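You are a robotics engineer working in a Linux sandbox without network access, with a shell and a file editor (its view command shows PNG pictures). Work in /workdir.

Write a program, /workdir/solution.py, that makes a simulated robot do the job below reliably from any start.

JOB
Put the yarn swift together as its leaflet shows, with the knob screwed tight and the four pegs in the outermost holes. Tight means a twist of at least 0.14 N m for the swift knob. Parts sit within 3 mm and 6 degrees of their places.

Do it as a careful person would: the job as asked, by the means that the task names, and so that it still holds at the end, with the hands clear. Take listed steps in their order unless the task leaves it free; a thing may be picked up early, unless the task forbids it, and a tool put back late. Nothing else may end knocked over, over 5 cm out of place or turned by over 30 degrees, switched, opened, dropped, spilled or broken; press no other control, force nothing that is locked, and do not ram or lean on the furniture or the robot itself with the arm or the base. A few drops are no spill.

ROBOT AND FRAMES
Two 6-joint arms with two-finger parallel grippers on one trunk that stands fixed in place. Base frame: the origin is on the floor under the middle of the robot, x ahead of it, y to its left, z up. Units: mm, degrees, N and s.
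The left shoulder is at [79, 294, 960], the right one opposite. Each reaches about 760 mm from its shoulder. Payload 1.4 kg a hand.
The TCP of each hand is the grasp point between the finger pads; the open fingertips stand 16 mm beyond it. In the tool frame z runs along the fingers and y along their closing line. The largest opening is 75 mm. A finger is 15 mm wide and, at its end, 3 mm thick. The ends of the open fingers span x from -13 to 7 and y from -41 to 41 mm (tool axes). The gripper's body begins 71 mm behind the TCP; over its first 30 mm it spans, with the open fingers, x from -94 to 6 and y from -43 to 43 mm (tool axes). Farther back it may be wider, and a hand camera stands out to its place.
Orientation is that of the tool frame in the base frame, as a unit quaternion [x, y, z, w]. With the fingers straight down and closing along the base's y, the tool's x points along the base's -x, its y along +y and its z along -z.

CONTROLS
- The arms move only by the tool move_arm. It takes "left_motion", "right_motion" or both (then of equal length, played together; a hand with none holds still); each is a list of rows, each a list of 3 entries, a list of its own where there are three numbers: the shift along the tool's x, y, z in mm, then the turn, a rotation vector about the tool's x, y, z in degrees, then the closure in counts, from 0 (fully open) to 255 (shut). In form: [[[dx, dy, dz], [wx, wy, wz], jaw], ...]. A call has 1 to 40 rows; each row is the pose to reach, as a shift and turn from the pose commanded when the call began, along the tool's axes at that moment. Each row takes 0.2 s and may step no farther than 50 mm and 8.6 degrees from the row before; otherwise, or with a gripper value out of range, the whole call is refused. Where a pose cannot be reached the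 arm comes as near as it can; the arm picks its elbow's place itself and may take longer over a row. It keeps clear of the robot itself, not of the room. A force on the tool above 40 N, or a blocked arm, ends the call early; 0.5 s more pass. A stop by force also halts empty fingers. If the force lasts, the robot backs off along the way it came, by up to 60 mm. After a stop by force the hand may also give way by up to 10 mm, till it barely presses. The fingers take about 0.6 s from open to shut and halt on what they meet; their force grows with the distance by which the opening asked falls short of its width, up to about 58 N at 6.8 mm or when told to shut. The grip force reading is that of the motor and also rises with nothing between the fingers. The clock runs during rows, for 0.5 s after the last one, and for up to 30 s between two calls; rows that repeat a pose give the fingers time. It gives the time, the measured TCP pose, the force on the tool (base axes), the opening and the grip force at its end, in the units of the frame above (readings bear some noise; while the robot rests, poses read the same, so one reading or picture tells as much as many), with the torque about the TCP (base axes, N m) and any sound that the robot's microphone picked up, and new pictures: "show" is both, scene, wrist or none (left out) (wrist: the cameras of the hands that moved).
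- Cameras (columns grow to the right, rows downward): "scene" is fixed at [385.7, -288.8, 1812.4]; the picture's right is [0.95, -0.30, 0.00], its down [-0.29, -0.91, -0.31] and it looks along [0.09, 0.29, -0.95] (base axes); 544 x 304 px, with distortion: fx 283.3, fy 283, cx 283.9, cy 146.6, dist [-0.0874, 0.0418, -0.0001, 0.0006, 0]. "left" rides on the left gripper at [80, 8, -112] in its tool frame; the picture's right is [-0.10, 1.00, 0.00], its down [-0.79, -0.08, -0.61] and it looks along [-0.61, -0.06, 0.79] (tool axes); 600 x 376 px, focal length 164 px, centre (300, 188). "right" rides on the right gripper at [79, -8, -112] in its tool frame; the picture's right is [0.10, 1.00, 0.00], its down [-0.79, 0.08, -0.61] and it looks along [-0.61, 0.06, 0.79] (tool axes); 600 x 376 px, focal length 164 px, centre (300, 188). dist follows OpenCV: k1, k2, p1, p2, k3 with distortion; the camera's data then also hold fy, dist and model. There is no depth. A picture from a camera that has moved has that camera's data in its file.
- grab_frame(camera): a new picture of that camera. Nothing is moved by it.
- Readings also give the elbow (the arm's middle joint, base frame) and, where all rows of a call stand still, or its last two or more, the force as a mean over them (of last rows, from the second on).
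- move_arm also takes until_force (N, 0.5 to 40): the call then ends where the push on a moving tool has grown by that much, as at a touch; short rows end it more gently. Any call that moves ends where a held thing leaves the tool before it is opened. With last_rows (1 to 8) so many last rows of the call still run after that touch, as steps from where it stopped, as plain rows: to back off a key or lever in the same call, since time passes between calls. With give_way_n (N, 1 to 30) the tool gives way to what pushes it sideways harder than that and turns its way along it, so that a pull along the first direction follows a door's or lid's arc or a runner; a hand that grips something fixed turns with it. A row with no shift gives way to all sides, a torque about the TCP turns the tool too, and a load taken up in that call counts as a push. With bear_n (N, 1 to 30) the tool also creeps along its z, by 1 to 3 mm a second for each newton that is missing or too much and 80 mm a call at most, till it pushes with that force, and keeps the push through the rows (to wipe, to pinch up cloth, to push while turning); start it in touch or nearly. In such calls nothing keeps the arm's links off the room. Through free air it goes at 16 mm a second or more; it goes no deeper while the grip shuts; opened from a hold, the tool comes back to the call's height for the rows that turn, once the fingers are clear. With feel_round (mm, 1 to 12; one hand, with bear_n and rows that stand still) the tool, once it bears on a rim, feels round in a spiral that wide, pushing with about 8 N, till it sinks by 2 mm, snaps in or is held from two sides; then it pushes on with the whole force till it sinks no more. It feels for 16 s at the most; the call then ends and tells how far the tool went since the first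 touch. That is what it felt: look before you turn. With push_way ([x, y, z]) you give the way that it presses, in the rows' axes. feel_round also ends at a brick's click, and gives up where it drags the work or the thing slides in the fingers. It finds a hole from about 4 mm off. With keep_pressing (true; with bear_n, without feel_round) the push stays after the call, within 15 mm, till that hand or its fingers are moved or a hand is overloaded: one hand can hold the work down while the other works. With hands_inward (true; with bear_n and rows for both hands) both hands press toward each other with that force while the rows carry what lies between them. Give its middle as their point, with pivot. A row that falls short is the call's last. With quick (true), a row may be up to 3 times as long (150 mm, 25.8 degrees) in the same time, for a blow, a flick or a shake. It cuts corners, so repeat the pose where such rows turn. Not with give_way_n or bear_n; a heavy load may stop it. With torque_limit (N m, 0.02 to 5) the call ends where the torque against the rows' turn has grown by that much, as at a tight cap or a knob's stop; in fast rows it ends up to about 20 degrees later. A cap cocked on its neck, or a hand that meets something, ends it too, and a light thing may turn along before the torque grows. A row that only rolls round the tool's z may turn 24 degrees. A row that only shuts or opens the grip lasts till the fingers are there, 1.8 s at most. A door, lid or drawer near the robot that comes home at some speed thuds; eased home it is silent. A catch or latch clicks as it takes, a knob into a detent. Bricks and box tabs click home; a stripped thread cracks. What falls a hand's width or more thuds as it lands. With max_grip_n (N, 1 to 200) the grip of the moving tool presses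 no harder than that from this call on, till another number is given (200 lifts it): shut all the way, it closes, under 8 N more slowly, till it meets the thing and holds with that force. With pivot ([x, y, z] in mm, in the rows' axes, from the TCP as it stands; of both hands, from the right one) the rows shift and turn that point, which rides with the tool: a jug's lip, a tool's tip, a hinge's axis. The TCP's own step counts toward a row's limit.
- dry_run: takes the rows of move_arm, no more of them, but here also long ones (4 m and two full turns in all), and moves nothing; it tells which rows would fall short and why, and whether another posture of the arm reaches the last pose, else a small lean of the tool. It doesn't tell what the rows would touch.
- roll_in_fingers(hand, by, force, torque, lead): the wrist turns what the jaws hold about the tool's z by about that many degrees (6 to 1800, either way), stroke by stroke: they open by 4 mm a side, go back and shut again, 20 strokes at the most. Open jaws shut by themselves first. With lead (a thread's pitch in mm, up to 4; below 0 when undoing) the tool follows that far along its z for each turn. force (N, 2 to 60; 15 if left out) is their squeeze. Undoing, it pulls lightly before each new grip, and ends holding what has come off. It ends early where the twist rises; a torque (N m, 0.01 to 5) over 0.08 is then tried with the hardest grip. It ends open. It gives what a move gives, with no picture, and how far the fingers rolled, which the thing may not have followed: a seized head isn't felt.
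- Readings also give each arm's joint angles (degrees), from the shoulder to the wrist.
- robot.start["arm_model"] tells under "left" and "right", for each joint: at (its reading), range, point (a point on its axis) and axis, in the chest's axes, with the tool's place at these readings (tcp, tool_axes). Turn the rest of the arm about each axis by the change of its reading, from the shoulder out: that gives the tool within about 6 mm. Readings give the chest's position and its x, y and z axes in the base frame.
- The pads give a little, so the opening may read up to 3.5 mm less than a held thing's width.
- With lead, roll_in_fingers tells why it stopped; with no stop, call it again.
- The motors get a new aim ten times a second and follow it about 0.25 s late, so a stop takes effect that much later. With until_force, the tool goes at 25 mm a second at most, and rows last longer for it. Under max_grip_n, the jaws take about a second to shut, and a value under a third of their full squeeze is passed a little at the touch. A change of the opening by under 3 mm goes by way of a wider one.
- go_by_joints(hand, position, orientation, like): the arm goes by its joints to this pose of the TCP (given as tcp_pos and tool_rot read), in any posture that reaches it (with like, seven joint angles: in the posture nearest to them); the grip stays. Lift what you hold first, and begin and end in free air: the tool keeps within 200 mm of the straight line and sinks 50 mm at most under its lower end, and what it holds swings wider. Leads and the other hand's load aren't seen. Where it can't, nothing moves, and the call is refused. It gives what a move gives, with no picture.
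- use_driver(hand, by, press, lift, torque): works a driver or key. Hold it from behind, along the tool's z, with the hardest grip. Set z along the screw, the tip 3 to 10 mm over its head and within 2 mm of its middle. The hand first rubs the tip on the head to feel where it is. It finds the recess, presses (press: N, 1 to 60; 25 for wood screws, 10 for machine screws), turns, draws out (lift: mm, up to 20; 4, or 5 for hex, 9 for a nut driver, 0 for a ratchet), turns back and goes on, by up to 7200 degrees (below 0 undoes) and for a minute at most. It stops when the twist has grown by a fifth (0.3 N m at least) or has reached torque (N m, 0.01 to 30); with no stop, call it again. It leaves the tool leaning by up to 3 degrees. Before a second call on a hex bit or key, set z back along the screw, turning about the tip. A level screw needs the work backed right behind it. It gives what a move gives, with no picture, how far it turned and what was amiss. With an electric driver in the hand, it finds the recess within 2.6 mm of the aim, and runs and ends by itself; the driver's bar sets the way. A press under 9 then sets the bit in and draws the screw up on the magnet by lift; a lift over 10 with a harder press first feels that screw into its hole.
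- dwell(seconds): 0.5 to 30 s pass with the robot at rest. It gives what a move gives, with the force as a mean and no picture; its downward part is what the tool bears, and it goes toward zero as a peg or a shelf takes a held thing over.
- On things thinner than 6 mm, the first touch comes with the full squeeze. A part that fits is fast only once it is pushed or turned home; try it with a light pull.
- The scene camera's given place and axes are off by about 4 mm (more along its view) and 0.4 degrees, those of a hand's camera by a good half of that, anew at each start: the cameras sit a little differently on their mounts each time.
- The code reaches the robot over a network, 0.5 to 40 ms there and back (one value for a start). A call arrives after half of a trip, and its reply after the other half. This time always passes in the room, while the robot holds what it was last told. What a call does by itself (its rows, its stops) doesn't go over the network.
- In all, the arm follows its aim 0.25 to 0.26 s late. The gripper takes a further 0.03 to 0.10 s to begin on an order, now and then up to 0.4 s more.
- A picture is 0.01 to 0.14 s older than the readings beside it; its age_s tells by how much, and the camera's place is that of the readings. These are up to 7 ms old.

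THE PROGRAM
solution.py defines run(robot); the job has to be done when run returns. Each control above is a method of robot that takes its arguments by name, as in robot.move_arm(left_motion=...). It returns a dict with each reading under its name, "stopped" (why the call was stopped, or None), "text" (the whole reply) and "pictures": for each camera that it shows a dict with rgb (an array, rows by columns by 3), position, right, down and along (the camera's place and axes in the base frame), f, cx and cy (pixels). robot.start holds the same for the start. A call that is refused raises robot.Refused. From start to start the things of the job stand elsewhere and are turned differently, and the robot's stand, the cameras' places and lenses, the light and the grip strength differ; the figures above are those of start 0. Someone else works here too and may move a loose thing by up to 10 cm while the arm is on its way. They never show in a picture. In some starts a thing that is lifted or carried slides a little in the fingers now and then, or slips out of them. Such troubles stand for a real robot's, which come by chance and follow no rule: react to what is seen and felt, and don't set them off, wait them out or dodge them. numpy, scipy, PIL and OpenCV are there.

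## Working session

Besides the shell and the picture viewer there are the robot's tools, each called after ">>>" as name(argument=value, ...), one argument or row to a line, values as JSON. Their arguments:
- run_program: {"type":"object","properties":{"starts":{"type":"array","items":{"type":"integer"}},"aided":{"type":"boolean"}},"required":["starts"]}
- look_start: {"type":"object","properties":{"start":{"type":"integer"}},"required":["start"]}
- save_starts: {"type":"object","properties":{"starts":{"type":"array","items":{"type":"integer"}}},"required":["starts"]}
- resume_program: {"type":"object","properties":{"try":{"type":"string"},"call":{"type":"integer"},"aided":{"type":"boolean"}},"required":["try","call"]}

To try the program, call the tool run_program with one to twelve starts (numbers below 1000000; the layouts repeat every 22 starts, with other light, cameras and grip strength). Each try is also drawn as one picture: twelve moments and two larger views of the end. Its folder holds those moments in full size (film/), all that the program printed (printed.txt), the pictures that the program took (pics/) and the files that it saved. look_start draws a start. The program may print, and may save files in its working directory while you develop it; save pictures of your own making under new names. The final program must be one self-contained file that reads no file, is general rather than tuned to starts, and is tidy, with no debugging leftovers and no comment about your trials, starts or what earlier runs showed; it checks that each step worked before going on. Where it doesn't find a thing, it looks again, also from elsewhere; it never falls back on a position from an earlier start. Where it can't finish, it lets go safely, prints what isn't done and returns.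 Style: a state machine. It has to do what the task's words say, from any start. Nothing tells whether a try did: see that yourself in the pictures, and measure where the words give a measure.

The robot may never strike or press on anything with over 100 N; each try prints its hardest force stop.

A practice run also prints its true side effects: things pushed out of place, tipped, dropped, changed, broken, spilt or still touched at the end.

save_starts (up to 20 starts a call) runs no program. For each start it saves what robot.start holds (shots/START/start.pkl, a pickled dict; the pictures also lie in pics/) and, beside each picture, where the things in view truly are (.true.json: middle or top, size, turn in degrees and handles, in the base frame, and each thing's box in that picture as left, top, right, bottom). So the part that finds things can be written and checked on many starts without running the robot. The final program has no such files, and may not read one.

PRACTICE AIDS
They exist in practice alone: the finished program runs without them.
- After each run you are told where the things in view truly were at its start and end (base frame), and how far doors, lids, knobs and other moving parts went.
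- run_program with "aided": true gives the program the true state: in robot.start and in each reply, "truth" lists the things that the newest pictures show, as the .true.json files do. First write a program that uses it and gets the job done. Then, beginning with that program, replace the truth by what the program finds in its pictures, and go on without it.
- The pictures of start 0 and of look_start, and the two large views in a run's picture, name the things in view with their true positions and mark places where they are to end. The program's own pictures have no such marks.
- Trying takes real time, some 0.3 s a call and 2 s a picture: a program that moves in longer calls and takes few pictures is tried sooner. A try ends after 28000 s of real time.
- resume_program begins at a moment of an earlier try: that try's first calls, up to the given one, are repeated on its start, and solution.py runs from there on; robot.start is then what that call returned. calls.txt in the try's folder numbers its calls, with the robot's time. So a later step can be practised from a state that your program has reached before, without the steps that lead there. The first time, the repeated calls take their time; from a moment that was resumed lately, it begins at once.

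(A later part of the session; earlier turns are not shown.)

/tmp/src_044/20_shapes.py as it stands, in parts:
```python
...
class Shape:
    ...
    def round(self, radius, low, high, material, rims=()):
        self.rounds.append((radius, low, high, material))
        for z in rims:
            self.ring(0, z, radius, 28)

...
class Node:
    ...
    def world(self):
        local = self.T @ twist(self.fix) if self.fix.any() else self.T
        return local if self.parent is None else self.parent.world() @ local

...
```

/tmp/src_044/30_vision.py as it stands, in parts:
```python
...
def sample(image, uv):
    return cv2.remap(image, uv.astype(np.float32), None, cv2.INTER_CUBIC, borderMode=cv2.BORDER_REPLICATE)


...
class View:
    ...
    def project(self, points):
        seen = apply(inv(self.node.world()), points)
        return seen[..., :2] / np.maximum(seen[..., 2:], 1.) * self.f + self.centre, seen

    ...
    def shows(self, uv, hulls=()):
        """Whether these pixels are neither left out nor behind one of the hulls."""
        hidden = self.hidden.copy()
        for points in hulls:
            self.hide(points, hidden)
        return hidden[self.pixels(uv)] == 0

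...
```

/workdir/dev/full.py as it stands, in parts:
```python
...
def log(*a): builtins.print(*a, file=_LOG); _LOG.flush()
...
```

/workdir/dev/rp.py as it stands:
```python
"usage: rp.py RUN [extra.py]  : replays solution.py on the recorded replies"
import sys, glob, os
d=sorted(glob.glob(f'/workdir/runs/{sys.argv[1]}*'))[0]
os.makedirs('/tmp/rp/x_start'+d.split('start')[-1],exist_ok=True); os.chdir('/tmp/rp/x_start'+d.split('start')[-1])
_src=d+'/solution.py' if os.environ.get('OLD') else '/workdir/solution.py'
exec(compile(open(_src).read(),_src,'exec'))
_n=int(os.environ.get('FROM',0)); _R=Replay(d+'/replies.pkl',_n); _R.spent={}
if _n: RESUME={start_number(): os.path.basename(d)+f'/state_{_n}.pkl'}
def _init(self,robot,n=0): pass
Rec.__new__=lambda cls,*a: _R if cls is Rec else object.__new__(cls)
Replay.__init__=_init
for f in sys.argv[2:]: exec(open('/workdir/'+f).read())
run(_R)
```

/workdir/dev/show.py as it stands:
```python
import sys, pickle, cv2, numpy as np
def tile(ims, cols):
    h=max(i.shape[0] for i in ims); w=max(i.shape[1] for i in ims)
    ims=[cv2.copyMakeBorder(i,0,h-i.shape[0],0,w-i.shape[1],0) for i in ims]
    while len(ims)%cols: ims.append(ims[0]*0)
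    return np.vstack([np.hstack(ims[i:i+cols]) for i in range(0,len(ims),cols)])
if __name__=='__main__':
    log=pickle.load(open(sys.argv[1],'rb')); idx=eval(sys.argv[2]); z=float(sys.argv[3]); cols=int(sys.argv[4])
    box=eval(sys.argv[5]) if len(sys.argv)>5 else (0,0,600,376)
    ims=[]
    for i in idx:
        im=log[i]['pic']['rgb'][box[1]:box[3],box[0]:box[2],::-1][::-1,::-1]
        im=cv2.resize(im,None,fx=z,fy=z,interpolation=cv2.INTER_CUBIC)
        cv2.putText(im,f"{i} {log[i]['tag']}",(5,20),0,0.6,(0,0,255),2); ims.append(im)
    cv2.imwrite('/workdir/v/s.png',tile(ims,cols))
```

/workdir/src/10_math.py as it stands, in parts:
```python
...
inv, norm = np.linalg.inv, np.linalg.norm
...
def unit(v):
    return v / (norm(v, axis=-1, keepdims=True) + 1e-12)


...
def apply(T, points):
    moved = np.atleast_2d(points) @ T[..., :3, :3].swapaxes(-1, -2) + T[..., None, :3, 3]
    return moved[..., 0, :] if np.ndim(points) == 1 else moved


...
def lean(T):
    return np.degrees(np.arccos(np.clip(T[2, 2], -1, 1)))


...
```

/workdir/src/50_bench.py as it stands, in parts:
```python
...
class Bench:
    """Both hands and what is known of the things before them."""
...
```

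```bash
cd /workdir && cp -r src /tmp/src_045 && dev/mk && dev/lg 045_start1/ 2>/dev/null | tail -5; dev/lg 045_start1 | cut -c1-330 | head -150
```

```text
045_start1
0 t0 begin survey: 
board [ -3. -10.] -0.5 | upper [ 4. -0.  0.] | spacer [ 3. -1.  0.] | washer [ 6. -2.  0.] 
13 t27.8 fetch foot: (rc1.1off37z19pitch20roll0sea) pick4 >21 hover2 sink hover2 sink
38 t85.3 fetch spacer: (rc0.3off-3z19pitch24roll0sea) pick4 >46 hover5 sink2
64 t121.2 fetch lower: (rc1.9off24z21pitch30roll-3se) pick5 >74 hover3 sink2
88 t160.2 fetch upper: (rc8.4off38z25pitch29roll-15s)
88 t160.2 bring_in_reach upper: NONE2 pull10
108 t190.8 fetch upper: (rc1.9off-30z21pitch30roll-3s) pick5 >119 hover4 sink hover2 sink wiggle sink
142 t244.6 fetch washer: (rc0.9off-4z19pitch30roll0sea) pick5 >152 hover3 sink2
166 t275.9 fetch knob: (rc0.3off-3z19pitch24roll0sea) pick2
!! 169 knob/fetch: the knob lies elsewhere ['pick'] 
169 t281.7 recover knob: 
169 t281.7 fetch knob: (rc1.0off-4z19pitch30roll0sea) pick2
!! 172 knob/fetch: the knob lies elsewhere ['pick'] 
172 t285.4 recover knob: 
172 t285.4 fetch knob: (rc1.7off-4z19pitch36roll0sea) pick3
!! 178 knob/fetch: the knob lies elsewhere ['pick'] 
178 t291.9 recover knob: 
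180 t295.3 fetch knob: (rc1.1off-5z19pitch36roll0sea) pick5 >191 hover2 height3
206 t327.1 screw_down tightening: 14 strokes
309 t561.3 fetch peg1: (lc0.2off-0z90pitch35roll0sea) pick5 >321 hover3 measure2
336 t604.0 fetch peg2: (lc0.3off-0z90pitch35roll0sea) pick5 >346 hover3 measure2
361 t638.5 fetch peg3: (rc0.6off1z90pitch40roll0seat) pick5 >373 hover2 measure2
387 t686.8 fetch peg4: (rc1.4off1z90pitch50roll0seat) pick5 >398 hover5 measure7
!! 424 peg4/insert: the peg does not go into its hole ['plug'] 
424 t733.0 recover peg4:  >424 measure7
!! 437 peg4/insert: the peg does not go into its hole ['plug'] 
437 t742.9 recover peg4: 
439 t746.4 fetch peg4: (rc1.4off1z90pitch50roll0seat) pick
!! 441 peg4/fetch: the peg lies elsewhere ['pick'] 
441 t748.0 recover peg4: 
441 t748.0 fetch peg4: (rc1.4off1z90pitch50roll0seat) pick
!! 443 peg4/fetch: the peg lies elsewhere ['pick'] 
443 t749.4 recover peg4: 
443 t749.4 fetch peg4: (rc2.0off1z90pitch50roll0seat) pick
!! 445 peg4/fetch: the peg lies elsewhere ['pick'] 
445 t751.2 recover peg4: 
445 t751.2 fetch peg4: (rc2.0off1z90pitch45roll0seat) pick
!! 447 peg4/fetch: the peg lies elsewhere ['pick'] 
447 t754.0 recover peg4: 
447 t754.0 fetch peg4: (rc3.5off1z89pitch60roll0seat) pick
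!! 449 peg4/fetch: the peg lies elsewhere ['pick'] 
449 t758.0 give_up peg4: 
449 t758.0 withdraw peg4: 
END ['peg4', 'inspection'] {'knob': 3, 'peg4': 7} real 1640 cpu 75 
045_start15
0 t0 begin survey: 
board [1. 2.] 0.0 
12 t23.4 fetch foot: (rc1.2off-38z19pitch30roll0se) pick5 >22 hover3 sink hover2 sink wiggle sink
44 t91.7 fetch spacer: (rc0.8off-4z19pitch30roll0sea) pick5 >54 hover5 sink2
72 t129.9 fetch lower: (lc10.5off-51z25pitch38roll15)
72 t129.9 bring_in_reach lower: pull
72 t129.9 fetch lower: (lc10.5off-51z25pitch38roll15) pick4 >81 hover3 sink2
95 t172.0 fetch upper: NONE
95 t172.0 bring_in_reach upper: NONE3 pull8
111 t198.9 fetch upper: (lc21.4off-105z27pitch37roll2) pick4
!! 122 upper/fetch: the upper is not where it was ['pick'] 
122 t222.6 recover upper: 
134 t243.5 fetch upper: (lc21.3off-105z27pitch37roll2) pick5 >145 hover2
!! 149 upper/insert: the upper is not where it was ['thread', 'approach', 'hover'] 
149 t272.3 recover upper: 
!! 151 upper/recover: the left arm cannot reach that far ['set_down', 'put_back', 'line'] 
151 t283.4 recover upper:  >151 hover2
!! 155 upper/insert: the upper is not where it was ['thread', 'approach', 'hover'] 
155 t291.9 recover upper: 
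!! 157 upper/recover: the left arm cannot reach that far ['set_down', 'put_back', 'line'] 
157 t303.8 recover upper:  >157 hover2
!! 161 upper/insert: the upper is not where it was ['thread', 'approach', 'hover'] 
161 t312.1 recover upper: 
!! 163 upper/recover: the left arm cannot reach that far ['set_down', 'put_back', 'line'] 
163 t324.1 give_up upper: 
!! 165 upper/give_up: the left arm cannot reach that far ['set_down', 'put_back', 'line'] 
END ['upper', 'washer', 'knob', 'tightening', 'peg1', 'peg2', 'peg3', 'peg4', 'inspection'] {'upper': 8} real 752 cpu 60 
045_start18
0 t0 begin survey: 
board [1. 4.] 0.3 (washer 31) 
13 t25.5 fetch foot: (rc1.1off-38z19pitch30roll0se) pick4 >21 hover5 sink hover2 sink wiggle sink
47 t89.5 fetch spacer: (lc0.5off-2z19pitch24roll0sea) pick5 >58 hover3 sink2
72 t131.6 fetch lower: (lc2.4off16z22pitch30roll6sea) pick5 >82 hover3 sink2
96 t167.3 fetch upper: (lc11.8off-67z25pitch38roll15)
96 t167.3 bring_in_reach upper: (lc16.0off-64z25pitch-10roll-) NONE pull6
106 t186.0 fetch upper: (lc8.7off-51z24pitch39roll12s) pick5 >117 
!! 119 upper/insert: the left arm stopped: stopped in row 9 (left hand): the held thing left the tool; the commanded pose is now the measured one ['th 
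119 t208.9 recover upper: 
131 t225.2 fetch upper: (lc7.5off-39z24pitch39roll12s) pick5 >141 hover2 sink hover sink wiggle sink
158 t270.3 fetch washer: (rc0.6off-2z19pitch30roll0sea) pick4
!! 166 washer/fetch: the washer is not where it was ['pick', 'sight'] 
166 t285.0 recover washer: 
177 t302.4 fetch washer: (rc0.6off-3z19pitch30roll0sea) pick5 >188 hover5 sink2
207 t342.0 fetch knob: (rc0.7off-4z19pitch30roll0sea) pick5 >218 hover5 height6 hover5 height6 hover5 height6
!! 288 knob/insert: the knob does not catch the thread ['catch_thread'] 
288 t488.9 recover knob:  >288 hover5 height6 hover5 height6 hover5 height6
!! 357 knob/insert: the knob does not catch the thread ['catch_thread'] 
357 t618.8 recover knob: 
362 t632.1 fetch knob: (rc0.7off-4z19pitch30roll0sea) pick5 >373 hover5 height3
395 t671.9 screw_down tightening: 14 strokes
503 t912.3 fetch peg1: (lc0.2off0z90pitch35roll0seat) pick4 >511 hover3 measure2
526 t949.0 fetch peg2: (lc0.3off-1z90pitch35roll0sea) pick5 >536 hover2 measure2
550 t990.5 fetch peg3: (lc0.9off1z90pitch45roll0seat) pick4 >558 hover4 measure3
577 t1029.5 fetch peg4: (lc1.0off1z90pitch45roll0seat) pick5 >588 hover5 measure2
608 t1072.0 inspect inspection: turn_arms4
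!! 627 inspection/inspect: the peg4 does not show in its place [] 
627 t1108.0 recover inspection: 
627 t1108.0 inspect inspection: 
637 t1128.2 withdraw inspection: 
END [] {'upper': 1, 'washer': 1, 'knob': 2, 'inspection': 1} real 2469 cpu 110 
045_start19
0 t0 begin survey: 
board [-1.  3.] -0.1 (foot 6) 
13 t29.0 fetch foot: (rc2.2off43z19pitch20roll0sea) pick5 >23 hover3 sink hover2 sink wiggle sink wiggle sink hover sink wiggle sink wiggle sink hover sink wiggle sink wiggle sink hover sink wiggle sink wiggle sink
!! 74 foot/insert: the foot does not go down the bolt ['thread'] 
74 t160.5 recover foot:  >74 hover sink wiggle sink wiggle sink hover sink wiggle sink wiggle sink hover sink wiggle sink wiggle sink hover sink wiggle sink wiggle sink
!! 114 foot/insert: the foot does not go down the bolt ['thread'] 
114 t243.6 recover foot: 
116 t246.9 fetch foot: (rc1.9off-39z19pitch40roll0se) pick5 >126 hover3 sink wiggle sink
140 t285.2 fetch spacer: (rc0.2off-3z19pitch24roll0sea) pick5 >150 hover3 sink2
164 t320.8 fetch lower: (rc3.2off25z21pitch40roll-6se) pick5 >174 hover3 sink2
188 t361.1 fetch upper: (rc11.4off38z27pitch28roll-18)
188 t361.1 bring_in_reach upper: (rc14.4off62z25pitch-0roll18s) (rc11.5off38z27pitch28roll-18) NONE pull10
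206 t389.0 fetch upper: (rc2.1off38z21pitch30roll-3se) pick5 >218 hover2 sink hover2 sink wiggle sink
237 t442.6 fetch washer: (rc0.5off-3z19pitch24roll0sea) pick5 >247 hover5 sink2 wiggle sink
268 t484.7 fetch knob: NONE
268 t484.7 bring_in_reach knob: (rc0.3off-2z19pitch24roll0sea) turn_arms4
279 t507.1 fetch knob: (rc0.3off-2z19pitch24roll0sea) pick4 >288 hover3 height3
305 t548.6 screw_down tightening: 14 strokes
409 t787.8 fetch peg1: (lc0.2off-0z90pitch35roll0sea) pick5 >420 hover2 measure2
433 t827.0 fetch peg2: (lc0.5off0z90pitch40roll0seat) pick4 >441 hover4 measure2
458 t863.3 fetch peg3: (lc0.6off0z90pitch40roll0seat) pick4 >466 hover5 measure2
485 t901.0 fetch peg4: (rc2.7off1z89pitch60roll0seat) pick5 >498 hover3 measure4 hover measure8
!! 534 peg4/insert: the peg does not go into its hole ['plug'] 
534 t982.8 recover peg4:  >534 measure7
!! 547 peg4/insert: the peg does not go into its hole ['plug'] 
547 t993.1 recover peg4: 
549 t997.0 fetch peg4: (rc0.8off1z90pitch35roll0seat) pick
!! 551 peg4/fetch: the peg lies elsewhere ['pick'] 
551 t1000.6 recover peg4: 
551 t1000.6 fetch peg4: (rc1.0off1z90pitch45roll0seat) pick5
!! 560 peg4/fetch: the peg lies elsewhere ['pick'] 
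560 t1010.8 recover peg4: 
562 t1014.6 fetch peg4: (rc1.1off1z90pitch45roll0seat) pick
!! 564 peg4/fetch: the peg lies elsewhere ['pick'] 
564 t1017.0 recover peg4: 
564 t1017.0 fetch peg4: (rc1.2off1z90pitch45roll0seat) pick
!! 566 peg4/fetch: the peg lies elsewhere ['pick'] 
566 t1018.8 recover peg4: 
566 t1018.8 fetch peg4: (rc2.1off0z90pitch40roll0seat) pick
!! 568 peg4/fetch: the peg lies elsewhere ['pick'] 
568 t1021.3 give_up peg4: 
568 t1021.3 withdraw peg4: 
```

>>> run_program(
  starts=[3],
)

```text
start 3: the program ran to its end; ended at 739 s after 428 calls; force stops 0; side effects: none; picture: runs/046_start3/film.png
truly, at the start (base frame, mm): cross foot middle [458.0, -543.0, 757.0], turned -151.0 degrees; nylon spacer middle [355.0, -417.0, 755.0], turned -82.0 degrees; wooden washer middle [421.0, -265.0, 755.0], turned 82.0 degrees; swift arm middle [587.0, -97.0, 758.0], turned -90.0 degrees; swift arm middle [648.0, -157.0, 758.0], turned -90.0 degrees; skein peg middle [472.0, 203.0, 816.0], turned -90.0 degrees; skein peg middle [472.0, 153.0, 816.0], turned -90.0 degrees; skein peg middle [472.0, 103.0, 816.0], turned -90.0 degrees; skein peg middle [472.0, 53.0, 816.0], turned -90.0 degrees; swift knob middle [565.0, -433.0, 759.0], turned -147.0 degrees
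truly, at the end (base frame, mm): cross foot middle [470.0, -127.0, 759.0], turned -136.0 degrees; nylon spacer middle [470.0, -127.0, 780.0], turned -96.0 degrees; wooden washer middle [470.0, -127.0, 815.0], turned 57.0 degrees; swift arm middle [471.0, -127.0, 800.0], turned -136.0 degrees; swift arm middle [471.0, -127.0, 800.0], turned 133.0 degrees; skein peg middle [613.0, 13.0, 856.0], turned -146.0 degrees; skein peg middle [608.0, -272.0, 856.0], turned -173.0 degrees; skein peg middle [328.0, -267.0, 856.0], turned -67.0 degrees; skein peg middle [333.0, 19.0, 856.0], turned -81.0 degrees; swift knob middle [470.0, -127.0, 832.0], turned -87.0 degrees
truly, parts that move: cream kit box right side turns from 90 (shut) to 0 (open) degrees: 0 at the start, 0 to 0 on the way, 0 at the end
```

```bash
cd /workdir && cat > dev/ex <<'EOF'
#!/bin/bash
awk -v a=$2 -v b=$3 '{n=($1=="=="||$1=="!!")?$2:$1} n+0>=a && n+0<=b' /workdir/runs/$1/log.txt | cut -c1-${4:-190}
EOF
chmod +x dev/ex; dev/ex 045_start1 360 450
```

```text
 360 l verify    0.89 [520.  57. 882.] F[-1. -0.  1.] w25.6 peg 0.80/56 [520.4  57.3 856.8] y-120.3 t0.1
== 361 t638.5 fetch peg3
 361   planned peg r c 0.6 off   1 z90 pitch 40 roll  0 seat18
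 365 r pick      0.83 [473. 142. 921.] F[4. 5. 1.] w29.9 peg 0.65/48 [472.3 144.7 816. ] y-90.5 t0.0
 367 r pick      0.83 [471. 144. 904.] F[4. 4. 1.] w29.9 peg 0.66/52 [472.2 144.8 816. ] y-90.4 t0.0
 369 r pick      0.86 [471. 145. 846.] F[-2. -3. -0.] w29.9 peg 0.73/60 [472.2 144.8 816. ] y-90.4 t0.0
 371 r pick      0.84 [471. 145. 843.] F[-2. -2.  1.] w29.9 peg 0.70/58 [472.4 144.8 816. ] y-90.5 t0.0
 373 r pick      0.86 [470. 145. 843.] F[-2. -3.  1.] w14.0 peg 0.94/33 [472.2 144.6 816. ] y-90.5 t0.0
== 373 t661.0 insert peg3
 377 r hover     0.98 [ 414. -328.  921.] F[0. 0. 2.] w14.0 peg 0.94/38 [ 413.6 -329.4  894.5] y164.6 t0.2 miss[ 0.   0.3 -0.1][ 0.4 -0.1 37.9]
 379 r hover     0.96 [ 414. -329.  908.] F[ 0. -1.  1.] w14.0 peg 0.96/38 [ 413.8 -330.2  881.5] y164.4 t0.1 miss[ 0.   0.2 -0.1][ 1.   0.4 24.7]
 382 r measure   0.96 [ 414. -327.  893.] F[ 2.  2. -0.] w14.0 lower 0.93/91 [ 466.8 -136.2  800.5] y-105.8 t0.3 miss[-0.3  0.1  0.3][-0.2  0.4  8.6]
 384 r measure   0.95 [ 414. -327.  882.] F[0. 1. 1.] w14.0 lower 0.95/93 [ 466.7 -136.1  800.5] y-105.5 t0.2 miss[ 0.4 -0.2 -0.1][-0.1  0.7 -0.4]
== 385 t684.7 verify peg3
 386 r verify    0.93 [ 413. -327.  882.] F[0. 0. 2.] w25.9 peg 0.79/61 [ 413.2 -328.4  856.7] y164.4 t0.0
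== 387 t686.8 fetch peg4
 387   planned peg r c 1.4 off   1 z90 pitch 50 roll  0 seat 5
 389 r pick      0.86 [473. 194. 921.] F[4. 5. 1.] w28.8 peg 0.83/59 [476.  198.  815.7] y-90.4 t4.3
 391 r pick      0.88 [475. 198. 906.] F[-4. -4. -0.] w28.8 peg 0.81/60 [475.6 197.6 815.1] y-90.4 t4.9
 393 r pick      0.94 [476. 200. 848.] F[0. 1. 1.] w28.8 peg 0.86/64 [475.7 197.9 815. ] y-90.3 t5.4
 395 r pick      0.94 [476. 200. 844.] F[-3. -4.  0.] w28.8 peg 0.86/63 [475.9 197.9 815.1] y-90.3 t5.7
 398 r pick      0.97 [477. 201. 845.] F[-3. -6.  0.] w13.3 peg 0.93/40 [475.8 198.  815.1] y-90.3 t5.6
== 398 t703.9 insert peg4
 401 r hover     0.93 [ 659. -187.  921.] F[5. 1. 1.] w13.3 peg 0.86/47 [ 658.6 -187.   892. ] y-120.1 t0.4 miss[ 0.1 -0.3  0.2][ 2.3 -1.8 35.4]
 403 r hover     0.95 [ 660. -190.  916.] F[-2. -0.  0.] w13.3 peg 0.94/47 [ 660.5 -190.9  886.3] y-120.2 t0.3 miss[-0.3  0.2  0.2][-1.   0.5 29.7]
 405 r hover     0.95 [ 660. -191.  911.] F[ 1. -0.  2.] w13.3 peg 0.92/47 [ 660.7 -191.6  881.1] y-120.6 t0.3 miss[-0.1  0.3 -0.2][-1.8  1.5 24.6]
 407 r hover     0.98 [ 660. -191.  905.] F[ 0. -0.  2.] w13.3 peg 0.94/46 [ 660.4 -191.4  875.9] y-120.5 t0.3 miss[ 0.1 -0.2 -0.1][-0.8  2.  19.4]
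 409 r hover     0.97 [ 660. -189.  905.] F[-0.  0. -0.] w13.3 peg 0.88/47 [ 660.4 -189.1  875.8] y-120.4 t0.1 miss[ 0.   0.1 -0. ][-0.5 -0.2 19.5]
 412 r measure   0.96 [ 660. -188.  892.] F[ 4.  1. -1.] w13.3 upper 0.94/60 [ 467.  -136.1  800.9] y164.9 t0.1 miss[ 0.4 -0.9 -0.1][1.5 0.7 6.2]
 414 r measure   0.97 [ 660. -187.  888.] F[4. 2. 0.] w13.3 upper 0.96/59 [ 467.3 -136.   800.9] y165.1 t1.3 miss[-0.1  1.3 -0.4][0.7 0.4 5.7]
 416 r measure   0.95 [ 660. -187.  883.] F[-3. -0.  2.] w13.3 upper 0.91/64 [ 467.6 -136.1  800.9] y165.1 t2.8 miss[-0.1  2.6 -0.3][0.6 0.4 5.6]
 418 r measure   0.96 [ 660. -187.  883.] F[-5. -1. -0.] w13.3 upper 0.94/62 [ 467.6 -136.4  800.9] y165.3 t2.7 miss[ 0.1  2.1 -0. ][0.9 0.8 5.8]
 420 r measure   0.95 [ 661. -186.  883.] F[-1.  0.  2.] w13.3 upper 0.92/62 [ 467.5 -136.2  800.9] y165.5 t2.8 miss[-0.1  2.2 -0.1][0.7 0.5 5.7]
 422 r measure   0.96 [ 661. -186.  883.] F[-5. -0.  1.] w13.3 upper 0.96/62 [ 467.6 -136.2  800.9] y165.5 t2.8 miss[-0.1  2.1  0. ][0.7 0.6 5.9]
 424 r measure   0.93 [ 661. -185.  881.] F[-2. -1.  2.] w13.3 upper 0.90/61 [ 467.3 -135.8  800.9] y165.7 t3.2 miss[ 0.1  2.3 -0.3][0.8 0.6 5.5]
!! 424 peg4/insert: the peg does not go into its hole ['plug']
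== 424 t733.0 recover peg4
== 424 t733.0 insert peg4
 425 r measure   0.92 [ 661. -185.  881.] F[-2. -1.  2.] w13.3 upper 0.92/62 [ 467.2 -135.6  800.9] y165.7 t3.2 miss[-0.   2.4 -0.2][0.6 0.6 5.6]
 427 r measure   0.95 [ 661. -185.  882.] F[-5. -1.  0.] w13.3 upper 0.95/62 [ 467.4 -136.2  800.9] y165.7 t2.9 miss[0. 2. 0.][0.6 0.4 5.7]
 429 r measure   0.95 [ 662. -184.  881.] F[-3. -1.  2.] w13.3 upper 0.94/62 [ 467.5 -135.9  800.9] y166.0 t3.2 miss[-0.2  2.3 -0.2][0.3 0.2 5.8]
 431 r measure   0.97 [ 662. -184.  882.] F[-5. -1.  0.] w13.3 upper 0.98/61 [ 467.6 -136.   800.9] y166.0 t3.1 miss[-0.   1.9 -0. ][0.6 0.5 5.8]
 433 r measure   0.95 [ 663. -184.  881.] F[-4. -0.  1.] w13.3 upper 0.94/61 [ 467.5 -136.1  800.9] y166.2 t3.3 miss[ 0.   1.8 -0.2][0.4 0.3 5.6]
 435 r measure   0.96 [ 663. -183.  881.] F[-5. -1.  1.] w13.3 upper 0.95/60 [ 467.5 -135.9  800.9] y166.2 t3.3 miss[-0.   1.8 -0.2][0.6 0.4 5.8]
 437 r measure   0.96 [ 664. -182.  880.] F[-3.  1.  2.] w13.3 upper 0.94/62 [ 467.6 -136.3  800.9] y166.9 t3.5 miss[-0.5  1.7 -0.4][0.3 0.  5.4]
!! 437 peg4/insert: the peg does not go into its hole ['plug']
== 437 t742.9 recover peg4
== 439 t746.4 fetch peg4
 439   planned peg r c 1.4 off   1 z90 pitch 50 roll  0 seat 6
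 441 r pick      0.81 [ 663. -182.  958.] F[-4. -1. -2.] w29.5 peg 0.85/55 [ 666.  -172.4  848.1] y-115.2 t2.4
!! 441 peg4/fetch: the peg lies elsewhere ['pick']
== 441 t748.0 recover peg4
== 441 t748.0 fetch peg4
 441   planned peg r c 1.4 off   1 z90 pitch 50 roll  0 seat 5
 443 r pick      0.86 [ 667. -173.  959.] F[-8. -2. -2.] w29.5 peg 0.83/53 [ 664.5 -187.1  848. ] y-119.7 t4.0
!! 443 peg4/fetch: the peg lies elsewhere ['pick']
== 443 t749.4 recover peg4
== 443 t749.4 fetch peg4
 443   planned peg r c 2.0 off   1 z90 pitch 50 roll  0 seat 6
 445 r pick      0.86 [ 666. -184.  959.] F[-6. -2. -1.] w29.5 peg 0.89/55 [ 662.2 -197.2  848.2] y-122.7 t4.7
!! 445 peg4/fetch: the peg lies elsewhere ['pick']
== 445 t751.2 recover peg4
== 445 t751.2 fetch peg4
 445   planned peg r c 2.0 off   1 z90 pitch 45 roll  0 seat 4
 447 r pick      0.90 [ 649. -199.  959.] F[-7. -1. -2.] w29.5 peg 0.87/42 [ 672.6 -152.6  849.8] y-111.4 t7.0
!! 447 peg4/fetch: the peg lies elsewhere ['pick']
== 447 t754.0 recover peg4
== 447 t754.0 fetch peg4
 447   planned peg r c 3.5 off   1 z89 pitch 60 roll  0 seat 4
 449 r pick      0.83 [ 673. -152.  957.] F[ 6.  1. -0.] w29.5 peg 0.73/54 [ 670.1 -149.7  850.5] y-109.8 t2.3
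!! 449 peg4/fetch: the peg lies elsewhere ['pick']
== 449 t758.0 give_up peg4
== 449 t758.0 withdraw peg4
```

```bash
cd /workdir && dev/ex 045_start19 485 570
```

```text
== 485 t901.0 fetch peg4
 485   planned peg r c 2.7 off   1 z89 pitch 60 roll  0 seat 6
 489 r pick      0.84 [474. 257. 932.] F[7. 9. 0.] w29.8 peg 0.75/46 [473.7 260.6 815.8] y-89.9 t4.0
 491 r pick      0.89 [470. 257. 907.] F[0. 0. 1.] w29.8 peg 0.76/69 [473.  259.7 815.5] y-89.9 t3.7
 493 r pick      0.92 [473. 261. 849.] F[-0. -0.  0.] w29.8 peg 0.79/65 [472.9 260.1 815.4] y-89.9 t4.3
 495 r pick      0.92 [473. 261. 843.] F[-2. -2.  1.] w29.8 peg 0.79/64 [473.  260.3 815.4] y-89.9 t4.7
 498 r pick      0.98 [473. 262. 844.] F[-4. -5.  0.] w14.1 peg 1.00/43 [473.  260.8 815.4] y-89.9 t4.9
== 498 t927.0 insert peg4
 502 r hover     0.88 [ 597. -227.  924.] F[0. 0. 2.] w14.1 peg 0.92/47 [ 599.2 -226.8  896.4] y-134.1 t0.4 miss[-0.1  0.3  1. ][-0.3 -4.7 39.3]
 504 r hover     0.90 [ 595. -230.  911.] F[0. 0. 1.] w14.1 peg 0.92/47 [ 596.9 -229.7  884.1] y-134.8 t0.1 miss[ 0.1 -0.1  0.5][-0.3 -1.4 26.8]
 506 r hover     0.90 [ 595. -231.  907.] F[-0.  0.  1.] w14.1 peg 0.96/47 [ 596.5 -230.3  879.7] y-135.2 t0.2 miss[ 0.2 -0.2  0.3][-0.1 -0.9 22.2]
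 509 r measure   0.91 [ 596. -232.  895.] F[ 4.  0. -1.] w14.1 upper 0.94/95 [455.2 -88.  800.8] y134.4 t1.3 miss[-0.3  1.7 -0.1][-3.  -1.3 15.4]
 511 r measure   0.92 [ 593. -230.  895.] F[ 3.  0. -1.] w14.1 upper 0.95/97 [455.5 -87.7 800.8] y134.3 t1.3 miss[-0.2  1.7  0.1][ 0.7 -0.2 15.1]
 513 r measure   0.85 [ 591. -232.  894.] F[ 4. -0. -0.] w14.1 upper 0.73/98 [455.7 -88.1 800.8] y134.3 t1.7 miss[-0.   1.9  0.1][ 1.4  1.7 15.7]
 515 r measure   0.90 [ 595. -231.  894.] F[ 4. -1. -0.] w14.1 upper 0.91/99 [455.6 -87.9 800.8] y134.7 t1.4 miss[-0.2  1.3 -0.2][-0.1 -0.3 15. ]
 517 r hover     0.90 [ 594. -231.  904.] F[ 1. -0. -2.] w14.1 peg 0.94/47 [ 595.8 -230.1  876.7] y-135.6 t0.1 miss[-0.  -0.2 -0.6][ 0.2  0.9 19.7]
 520 r measure   0.91 [ 597. -230.  894.] F[ 3.  0. -1.] w14.1 upper 0.96/98 [455.6 -88.1 800.8] y134.9 t1.5 miss[-0.4  1.5  0.2][-0.9 -1.5 15.2]
 522 r measure   0.91 [ 596. -231.  894.] F[ 4. -1. -1.] w14.1 upper 0.94/99 [455.7 -87.8 800.8] y134.7 t1.4 miss[-0.2  1.3  0.3][-0.5 -0.5 15. ]
 524 r measure   0.92 [ 594. -232.  893.] F[ 3.  0. -1.] w14.1 upper 0.95/101 [455.6 -87.6 800.8] y134.2 t1.7 miss[-0.1  1.4  0.7][ 0.1  0.1 15. ]
 526 r measure   0.93 [ 592. -231.  892.] F[ 2. -1. -2.] w14.1 upper 0.97/101 [455.2 -87.7 800.8] y134.4 t0.1 miss[ 0.3 -0.4 -0.3][1.1 1.7 6.9]
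 528 r measure   0.89 [ 593. -230.  883.] F[1. 0. 1.] w14.1 upper 0.84/103 [455.4 -87.9 800.8] y134.4 t1.9 miss[ 0.2  1.6 -0. ][1.2 0.1 5.5]
 530 r measure   0.89 [ 594. -230.  880.] F[-1.  0.  2.] w14.1 upper 0.83/104 [455.5 -88.1 800.8] y134.7 t2.6 miss[-0.1  2.5 -0.1][ 1.  -0.4  5.3]
 532 r measure   0.87 [ 594. -230.  880.] F[-3.  0.  2.] w14.1 upper 0.82/104 [455.4 -87.9 800.8] y134.7 t2.7 miss[-0.   2.5 -0. ][ 1.  -0.5  5.1]
 534 r measure   0.88 [ 595. -229.  879.] F[-2.  2.  1.] w14.1 upper 0.82/105 [455.5 -87.6 800.8] y134.9 t2.8 miss[-0.1  2.6  0.1][ 0.9 -0.6  4.9]
!! 534 peg4/insert: the peg does not go into its hole ['plug']
== 534 t982.8 recover peg4
== 534 t982.8 insert peg4
 535 r measure   0.88 [ 595. -229.  879.] F[-2.  2.  1.] w14.1 upper 0.83/105 [455.5 -87.5 800.8] y134.8 t2.9 miss[-0.1  2.6  0.1][ 0.9 -0.5  5.1]
 537 r measure   0.88 [ 596. -229.  880.] F[-4.  1.  1.] w14.1 upper 0.83/106 [455.5 -87.3 800.8] y135.1 t2.7 miss[0.  2.  0.2][ 0.7 -0.4  5.1]
 539 r measure   0.88 [ 596. -228.  879.] F[-1.  1.  2.] w14.1 upper 0.83/104 [455.7 -87.5 800.8] y135.3 t2.8 miss[-0.3  2.1 -0. ][ 0.9 -0.6  5. ]
 541 r measure   0.88 [ 597. -228.  879.] F[-4.  0.  2.] w14.1 upper 0.83/104 [455.6 -87.6 800.8] y135.4 t3.0 miss[-0.2  2.1 -0. ][ 1.  -0.4  4.9]
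 543 r measure   0.87 [ 597. -228.  879.] F[-3.  0.  2.] w14.1 upper 0.83/104 [455.5 -87.8 800.8] y135.5 t3.0 miss[-0.2  2.3 -0.2][ 0.9 -0.5  4.7]
 545 r measure   0.88 [ 597. -228.  879.] F[-3.  0.  0.] w14.1 upper 0.86/104 [455.4 -87.5 800.8] y135.7 t2.9 miss[-0.3  1.9  0. ][ 0.9 -0.3  4.9]
 547 r measure   0.87 [ 598. -228.  878.] F[-4.  1.  2.] w14.1 upper 0.85/105 [455.6 -87.9 800.8] y135.9 t3.1 miss[-0.1  1.8 -0. ][ 0.9 -0.2  4.6]
!! 547 peg4/insert: the peg does not go into its hole ['plug']
== 547 t993.1 recover peg4
== 549 t997.0 fetch peg4
 549   planned peg r c 0.8 off   1 z90 pitch 35 roll  0 seat 4
 551 r pick      0.90 [ 600. -229.  957.] F[-4.  1. -1.] w29.1 peg 0.76/30 [ 624.7 -198.1  848.6] y-123.4 t1.3
!! 551 peg4/fetch: the peg lies elsewhere ['pick']
== 551 t1000.6 recover peg4
== 551 t1000.6 fetch peg4
 551   planned peg r c 1.0 off   1 z90 pitch 45 roll  0 seat 6
 553 r pick      0.83 [ 626. -199.  959.] F[5. 0. 0.] w29.1 peg 0.86/45 [ 628.8 -193.6  849.1] y-122.8 t3.3
 555 r pick      0.84 [ 630. -194.  939.] F[-4. -1. -1.] w29.1 peg 0.96/45 [ 625.1 -199.2  849.5] y-124.8 t3.6
 557 r pick      0.81 [ 626. -196.  879.] F[1. 0. 1.] w29.1 peg 0.34/51 [ 628.4 -194.4  850.5] y-123.1 t3.4
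 558 r pick      0.82 [ 625. -196.  879.] F[1. 0. 1.] w29.1 peg 0.77/51 [ 626.9 -196.6  850.5] y-123.7 t2.9
 560 r pick      0.94 [ 626. -196.  877.] F[-3. -1.  1.] w29.1 peg 0.96/36 [ 633.1 -186.1  850.7] y-119.4 t1.6
!! 560 peg4/fetch: the peg lies elsewhere ['pick']
== 560 t1010.8 recover peg4
== 562 t1014.6 fetch peg4
 562   planned peg r c 1.1 off   1 z90 pitch 45 roll  0 seat 5
 564 r pick      0.81 [ 633. -187.  961.] F[-5. -1. -2.] w29.1 peg 0.83/41 [ 638.3 -171.2  850.5] y-114.6 t0.9
!! 564 peg4/fetch: the peg lies elsewhere ['pick']
== 564 t1017.0 recover peg4
== 564 t1017.0 fetch peg4
 564   planned peg r c 1.2 off   1 z90 pitch 45 roll  0 seat 4
 566 r pick      0.87 [ 637. -172.  962.] F[ 2. -0.  1.] w29.1 peg 0.86/39 [ 648.1 -145.   850.7] y-106.7 t0.9
!! 566 peg4/fetch: the peg lies elsewhere ['pick']
== 566 t1018.8 recover peg4
== 566 t1018.8 fetch peg4
 566   planned peg r c 2.1 off   0 z90 pitch 40 roll  0 seat 6
 568 r pick      0.96 [ 638. -149.  962.] F[ 2. -2.  1.] w29.1 peg 0.93/36 [ 652.9 -126.5  850.7] y-102.1 t3.8
!! 568 peg4/fetch: the peg lies elsewhere ['pick']
== 568 t1021.3 give_up peg4
== 568 t1021.3 withdraw peg4
```

```bash
cd /workdir && cat dev/ov.py && python dev/ov.py 045_start1 "[373,389,395,398,409,424]" 3 "(300,100,900,752)" 1
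```

```text
import sys,cv2,glob
sys.path.insert(0,'/workdir/dev')
from show import tile
d=sys.argv[1]; ns=eval(sys.argv[2]); cols=int(sys.argv[3]) if len(sys.argv)>3 else 2
box=eval(sys.argv[4]) if len(sys.argv)>4 else (200,180,1000,752); z=float(sys.argv[5]) if len(sys.argv)>5 else 1
d=sorted(glob.glob(f'/workdir/runs/{d}*/ov'))[0] if not d.startswith('/') else d
ims=[]
for n in ns:
    im=cv2.imread(f'{d}/{n:04d}.jpg')
    if im is None: print('no',n); continue
    im=cv2.resize(im[box[1]:box[3],box[0]:box[2]],None,fx=z,fy=z,interpolation=cv2.INTER_AREA if z<1 else cv2.INTER_CUBIC); cv2.putText(im,str(n),(5,22),0,.7,(0,0,255),2); ims.append(im)
cv2.imwrite('/workdir/v/s.png',tile(ims,cols))
```

View /workdir/v/s.png

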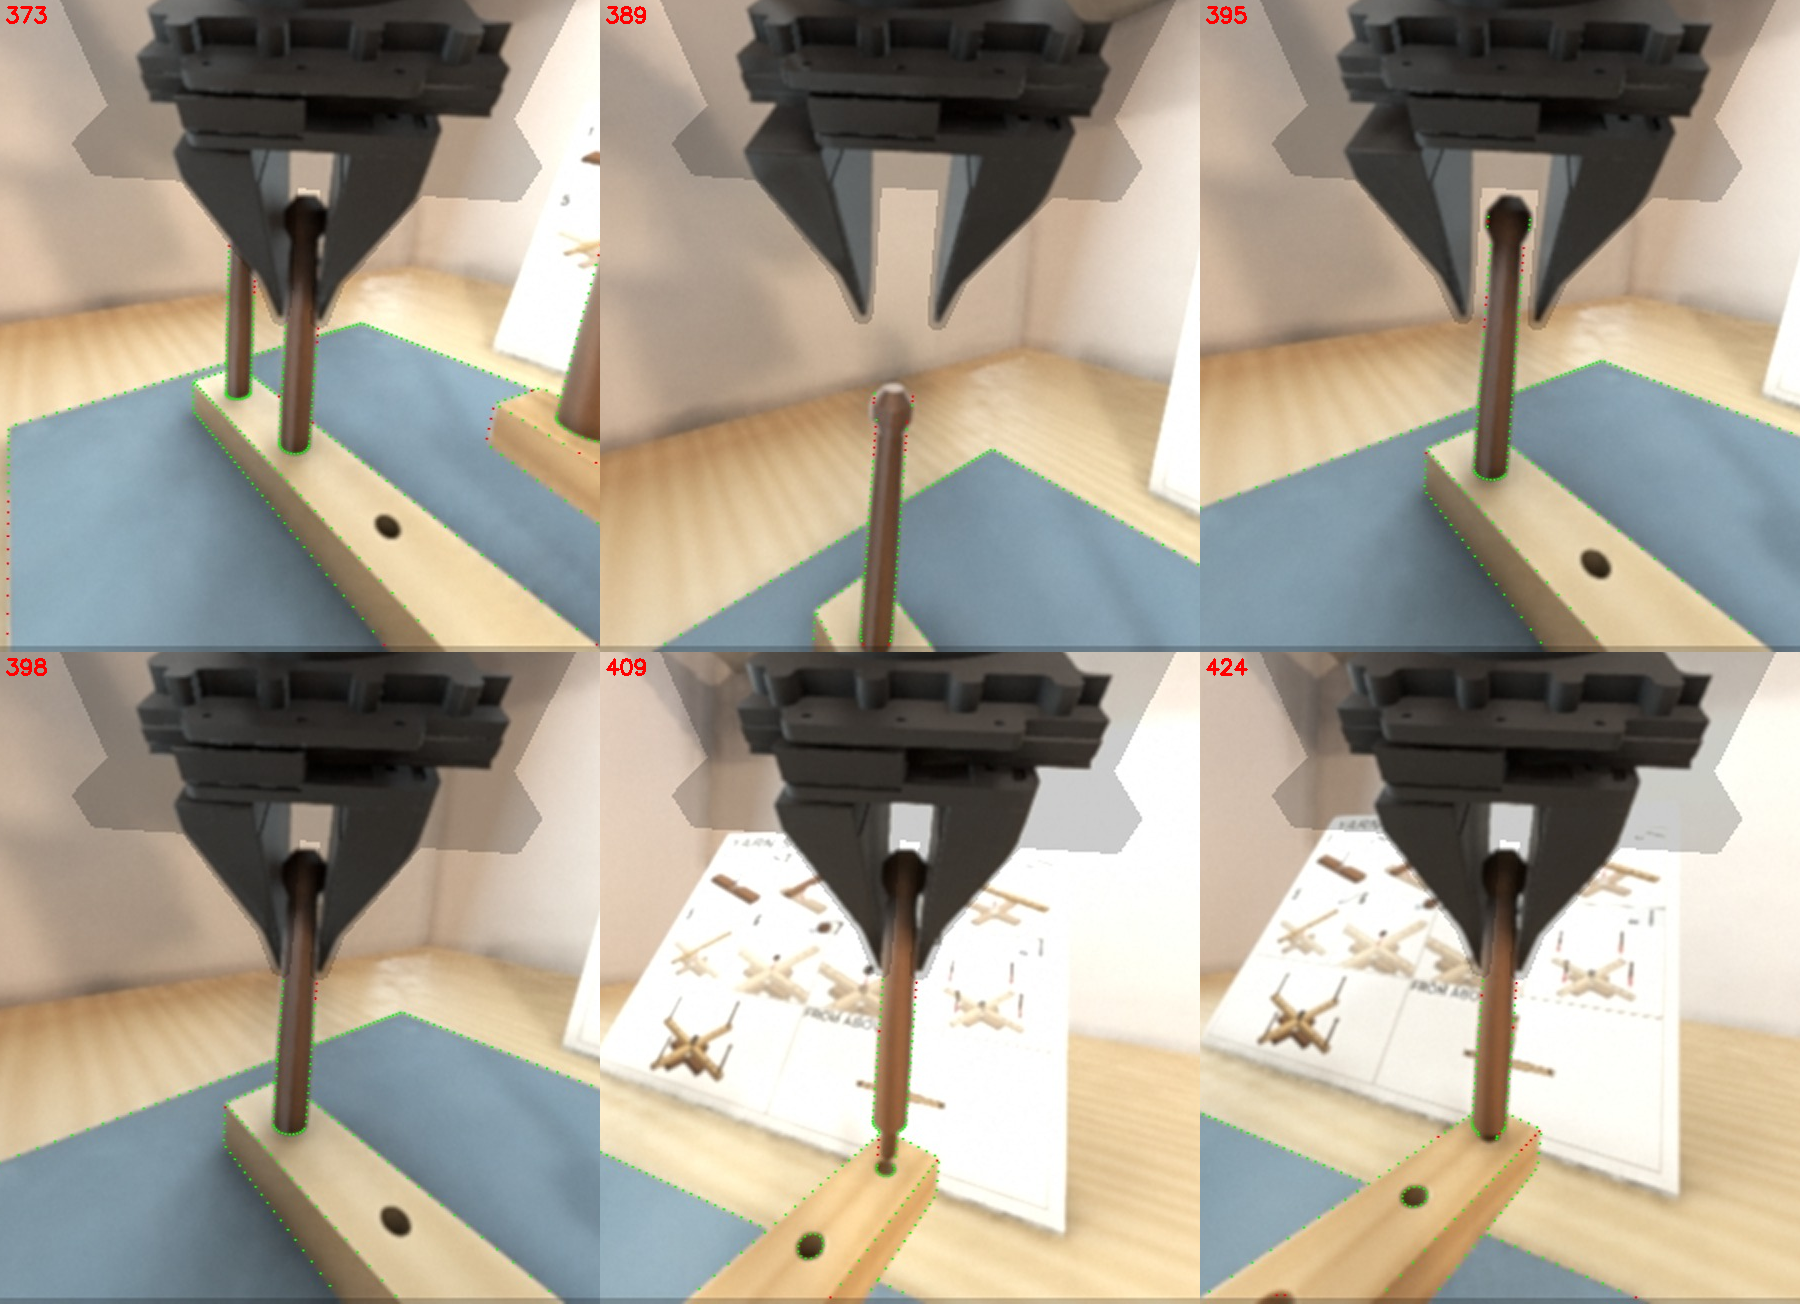

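```bash
cd /workdir && cat > dev/xprof.py <<'EOF'
_L0 = Bench.look
PROF = []
def _lk(self, hand, part=None, *a, **k):
    f = _L0(self, hand, part, *a, **k)
    if f and part is not None and part.kind == 'peg' and part.parent is not None and part.parent.kind == 'rack' and lean(part.world()) < .5:
        v = self.view; W = part.world(); eye = v.node.world()[:3, 3]; le = apply(inv(W), eye)
        side = unit(np.cross(Z, le)); row = []
        for z in np.arange(18, 127, 3.):
            rs = np.arange(2, 11, .1); o = []
            for s in (-1, 1):
                P = apply(W, np.outer(rs * s, side) + Z * z); uv = v.project(P)[0]
                if not v.shows(uv).all(): o.append(np.nan); continue
                pr = sample(v.soft, uv[None])[0]; g = norm(np.gradient(pr, axis=0), axis=1); i = g.argmax()
                r = rs[i]; d = norm(le[:2]); o.append(r * d / np.hypot(d, r))
            row.append(np.mean(o))
        PROF.append(row)
    if self.robot.n > STOP:
        A = np.array(PROF); print(len(A))
        for z, c in zip(np.arange(18, 127, 3.), A.T): print(z, np.nanmedian(c).round(2), np.nanstd(c).round(2), np.isfinite(c).sum())
        raise SystemExit
    return f
Bench.look = _lk
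STOP = int(os.environ['STOP'])
EOF
dev/mk dev/head.py dev/full.py; ls runs/045_start1/ | grep state | tr '\n' ' '; FROM=309 STOP=385 python dev/rp.py 045_start1/ dev/xprof.py 2>&1 | tail -40
```

```text
state_119.pkl state_13.pkl state_142.pkl state_152.pkl state_166.pkl state_169.pkl state_172.pkl state_178.pkl state_180.pkl state_191.pkl state_206.pkl state_21.pkl state_309.pkl state_321.pkl state_336.pkl state_346.pkl state_361.pkl state_373.pkl state_38.pkl state_387.pkl state_398.pkl state_424.pkl state_437.pkl state_439.pkl state_441.pkl state_443.pkl state_445.pkl state_447.pkl state_46.pkl state_64.pkl state_74.pkl state_88.pkl Traceback (most recent call last):
  File "/workdir/dev/rp.py", line 7, in <module>
    _n=int(os.environ.get('FROM',0)); _R=Replay(d+'/replies.pkl',_n); _R.spent={}
                                         ~~~~~~^^^^^^^^^^^^^^^^^^^^^
  File "/workdir/solution.py", line 1962, in __init__
    self.log = {x[0]: x for x in read_replies(path)}; self.n = max(n, min(self.log)); self.start = self.last = _unpack(self.log[self.n][3]); self.truth = {}
                                 ~~~~~~~~~~~~^^^^^^
  File "/workdir/solution.py", line 1955, in read_replies
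    with open(path, 'rb') as f:
         ~~~~^^^^^^^^^^^^
NotADirectoryError: [Errno 20] Not a directory: '/workdir/runs/045_start1/calls.txt/replies.pkl'
```

```bash
cd /workdir && sed -i "s#^d=sorted(glob.glob(f'/workdir/runs/{sys.argv\[1\]}\*'))\[0\]#d=sorted(glob.glob(f'/workdir/runs/{sys.argv[1]}*'),key=len)[0]#" dev/rp.py && FROM=309 STOP=385 python dev/rp.py 045_start1 dev/xprof.py 2>&1 | tail -40
```

```text
5
18.0 6.84 0.23 5
21.0 6.89 0.19 5
24.0 6.89 0.17 5
27.0 6.79 0.1 5
30.0 6.69 0.15 5
33.0 6.69 0.19 5
36.0 6.69 0.21 5
39.0 6.99 0.18 5
42.0 6.74 0.18 5
45.0 6.54 0.12 5
48.0 6.64 0.27 5
51.0 6.99 0.29 5
54.0 6.54 0.64 5
57.0 6.44 0.59 5
60.0 6.39 0.8 5
63.0 6.39 0.12 5
66.0 6.39 0.25 5
69.0 6.39 0.27 5
72.0 6.12 0.21 4
75.0 5.94 0.2 4
78.0 5.92 0.09 4
81.0 5.87 0.1 4
84.0 5.69 0.23 4
87.0 5.59 0.32 3
90.0 5.74 0.11 3
93.0 5.69 0.11 4
96.0 5.72 0.3 4
99.0 5.69 0.15 3
102.0 5.52 0.14 4
105.0 5.59 0.18 4
108.0 5.69 0.12 3
111.0 7.04 0.18 4
114.0 7.98 0.11 4
117.0 8.33 0.19 4
120.0 7.91 0.2 4
123.0 5.64 0.21 4
126.0 4.62 0.56 4
```

```bash
cd /workdir && for s in 5 7 0 2 9 36; do n=$(grep -m1 'fetch peg1' runs/045_start$s/log.txt | awk '{print $2}'); e=$(grep -m1 'insert peg4' runs/045_start$s/log.txt | awk '{print $2}'); FROM=$n STOP=$e python dev/rp.py 045_start$s dev/xprof.py 2>&1 | tail -37 | awk '{print $2}' > /tmp/prof_$s.txt & if (( s == 7 || s == 2 || s == 36 )); then wait; fi; done; paste <(seq 18 3 126) /tmp/prof_{5,7,0,2,9,36}.txt
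```

```text
18	7.09	7.14	7.19		7.09	6.99
21	6.99	7.14	7.09		7.19	7.11
24	7.04	7.19	7.09		7.19	7.09
27	7.04	7.34	6.69		7.14	7.04
30	7.04	7.29	7.04		7.14	6.99
33	7.09	7.14	7.04		7.14	7.09
36	6.69	7.19	7.44		7.04	6.89
39	6.69	6.94	6.94		6.99	6.99
42	6.89	6.89	7.34		7.06	6.94
45	6.94	7.29	7.29		7.06	6.89
48	6.99	7.29	7.59		7.04	6.59
51	6.79	7.11	7.34		6.89	6.44
54	6.54	7.01	6.89		6.99	6.57
57	6.44	6.87	7.29		6.97	6.74
60	6.69	6.79	7.19		6.79	6.32
63	6.49	6.67	6.64		6.79	6.52
66	6.49	6.59	6.99		6.72	6.47
69	6.19	6.57	6.94		6.49	6.39
72	6.14	6.49	6.44		6.67	6.39
75	5.99	6.37	6.39		6.39	6.39
78	5.97	6.19	6.59		6.34	6.29
81	5.89	6.04	6.14		6.32	5.97
84	5.77	6.09	6.09		6.29	5.97
87	5.89	5.94	6.24		6.19	5.92
90	5.5	6.14	5.97		6.24	6.12
93	5.57	5.87	5.89		5.84	6.04
96	5.79	6.04	5.79		5.94	6.04
99	5.79	6.09	5.77		5.89	5.97
102	5.45	5.99	5.64		5.94	5.99
105	5.47	5.82	5.59		5.94	5.52
108	5.79	5.89	5.77		5.89	5.72
111	7.36	7.46	7.16		7.49	7.46
114	8.08	8.63	7.96		8.43	8.63
117	8.21	8.78	8.31		8.78	8.61
120	7.98	8.85	8.75		8.43	8.53
123	6.37	6.99	7.11		6.69	7.51
126	4.27	4.45	4.57		4.2	4.35
```

```bash
cd /workdir && for d in runs/04[45]_*; do echo -n "$(basename $d) "; awk '/ pick .* peg /{l=$NF} /insert peg/{if(l!="")printf "%s ", l; l=""}' $d/log.txt; echo; done
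```

```text
044_start10 t0.6 t0.6 t0.3 t0.4 
044_start11 t0.2 t0.1 t0.1 t0.7 
044_start12 t0.8 t0.6 t0.0 t0.4 
044_start13 t0.6 t0.5 t0.5 t0.5 
044_start14 t0.9 t0.7 t0.6 t0.6 
044_start15 t0.8 t0.6 t0.7 t1.1 t0.4 t1.2 
044_start16 t0.6 t0.8 t0.7 t1.1 
044_start18 t0.7 t0.6 
044_start5 
044_start6 t0.5 t0.6 t0.4 t0.8 
044_start7 t0.8 t0.3 t0.5 t0.7 
044_start8 t1.0 t0.5 t0.8 t1.1 
045_start0 t0.3 t0.5 t0.6 t0.7 
045_start1 t2.7 t0.7 t0.0 t5.6 
045_start15 
045_start18 t0.7 t0.5 t3.3 t4.3 
045_start19 t0.9 t0.7 t0.5 t4.9 
045_start2 t0.6 t0.7 t0.7 t0.8 
045_start20 t1.0 t2.6 t0.5 t0.8 
045_start36 t0.7 t0.3 t0.6 t0.7 
045_start37 t0.8 t0.8 t0.7 t1.0 
045_start5 t3.2 t0.2 t0.2 t0.6 
045_start7 t2.5 t0.5 t3.3 t0.5 
045_start9 t0.5 t0.5 t0.4 t0.8 
```

```bash
cd /workdir && python dev/ov.py 045_start1 "[437,441,443,445,447,449]" 3 "(200,100,1000,752)" .75
```

```text
(no output)
```

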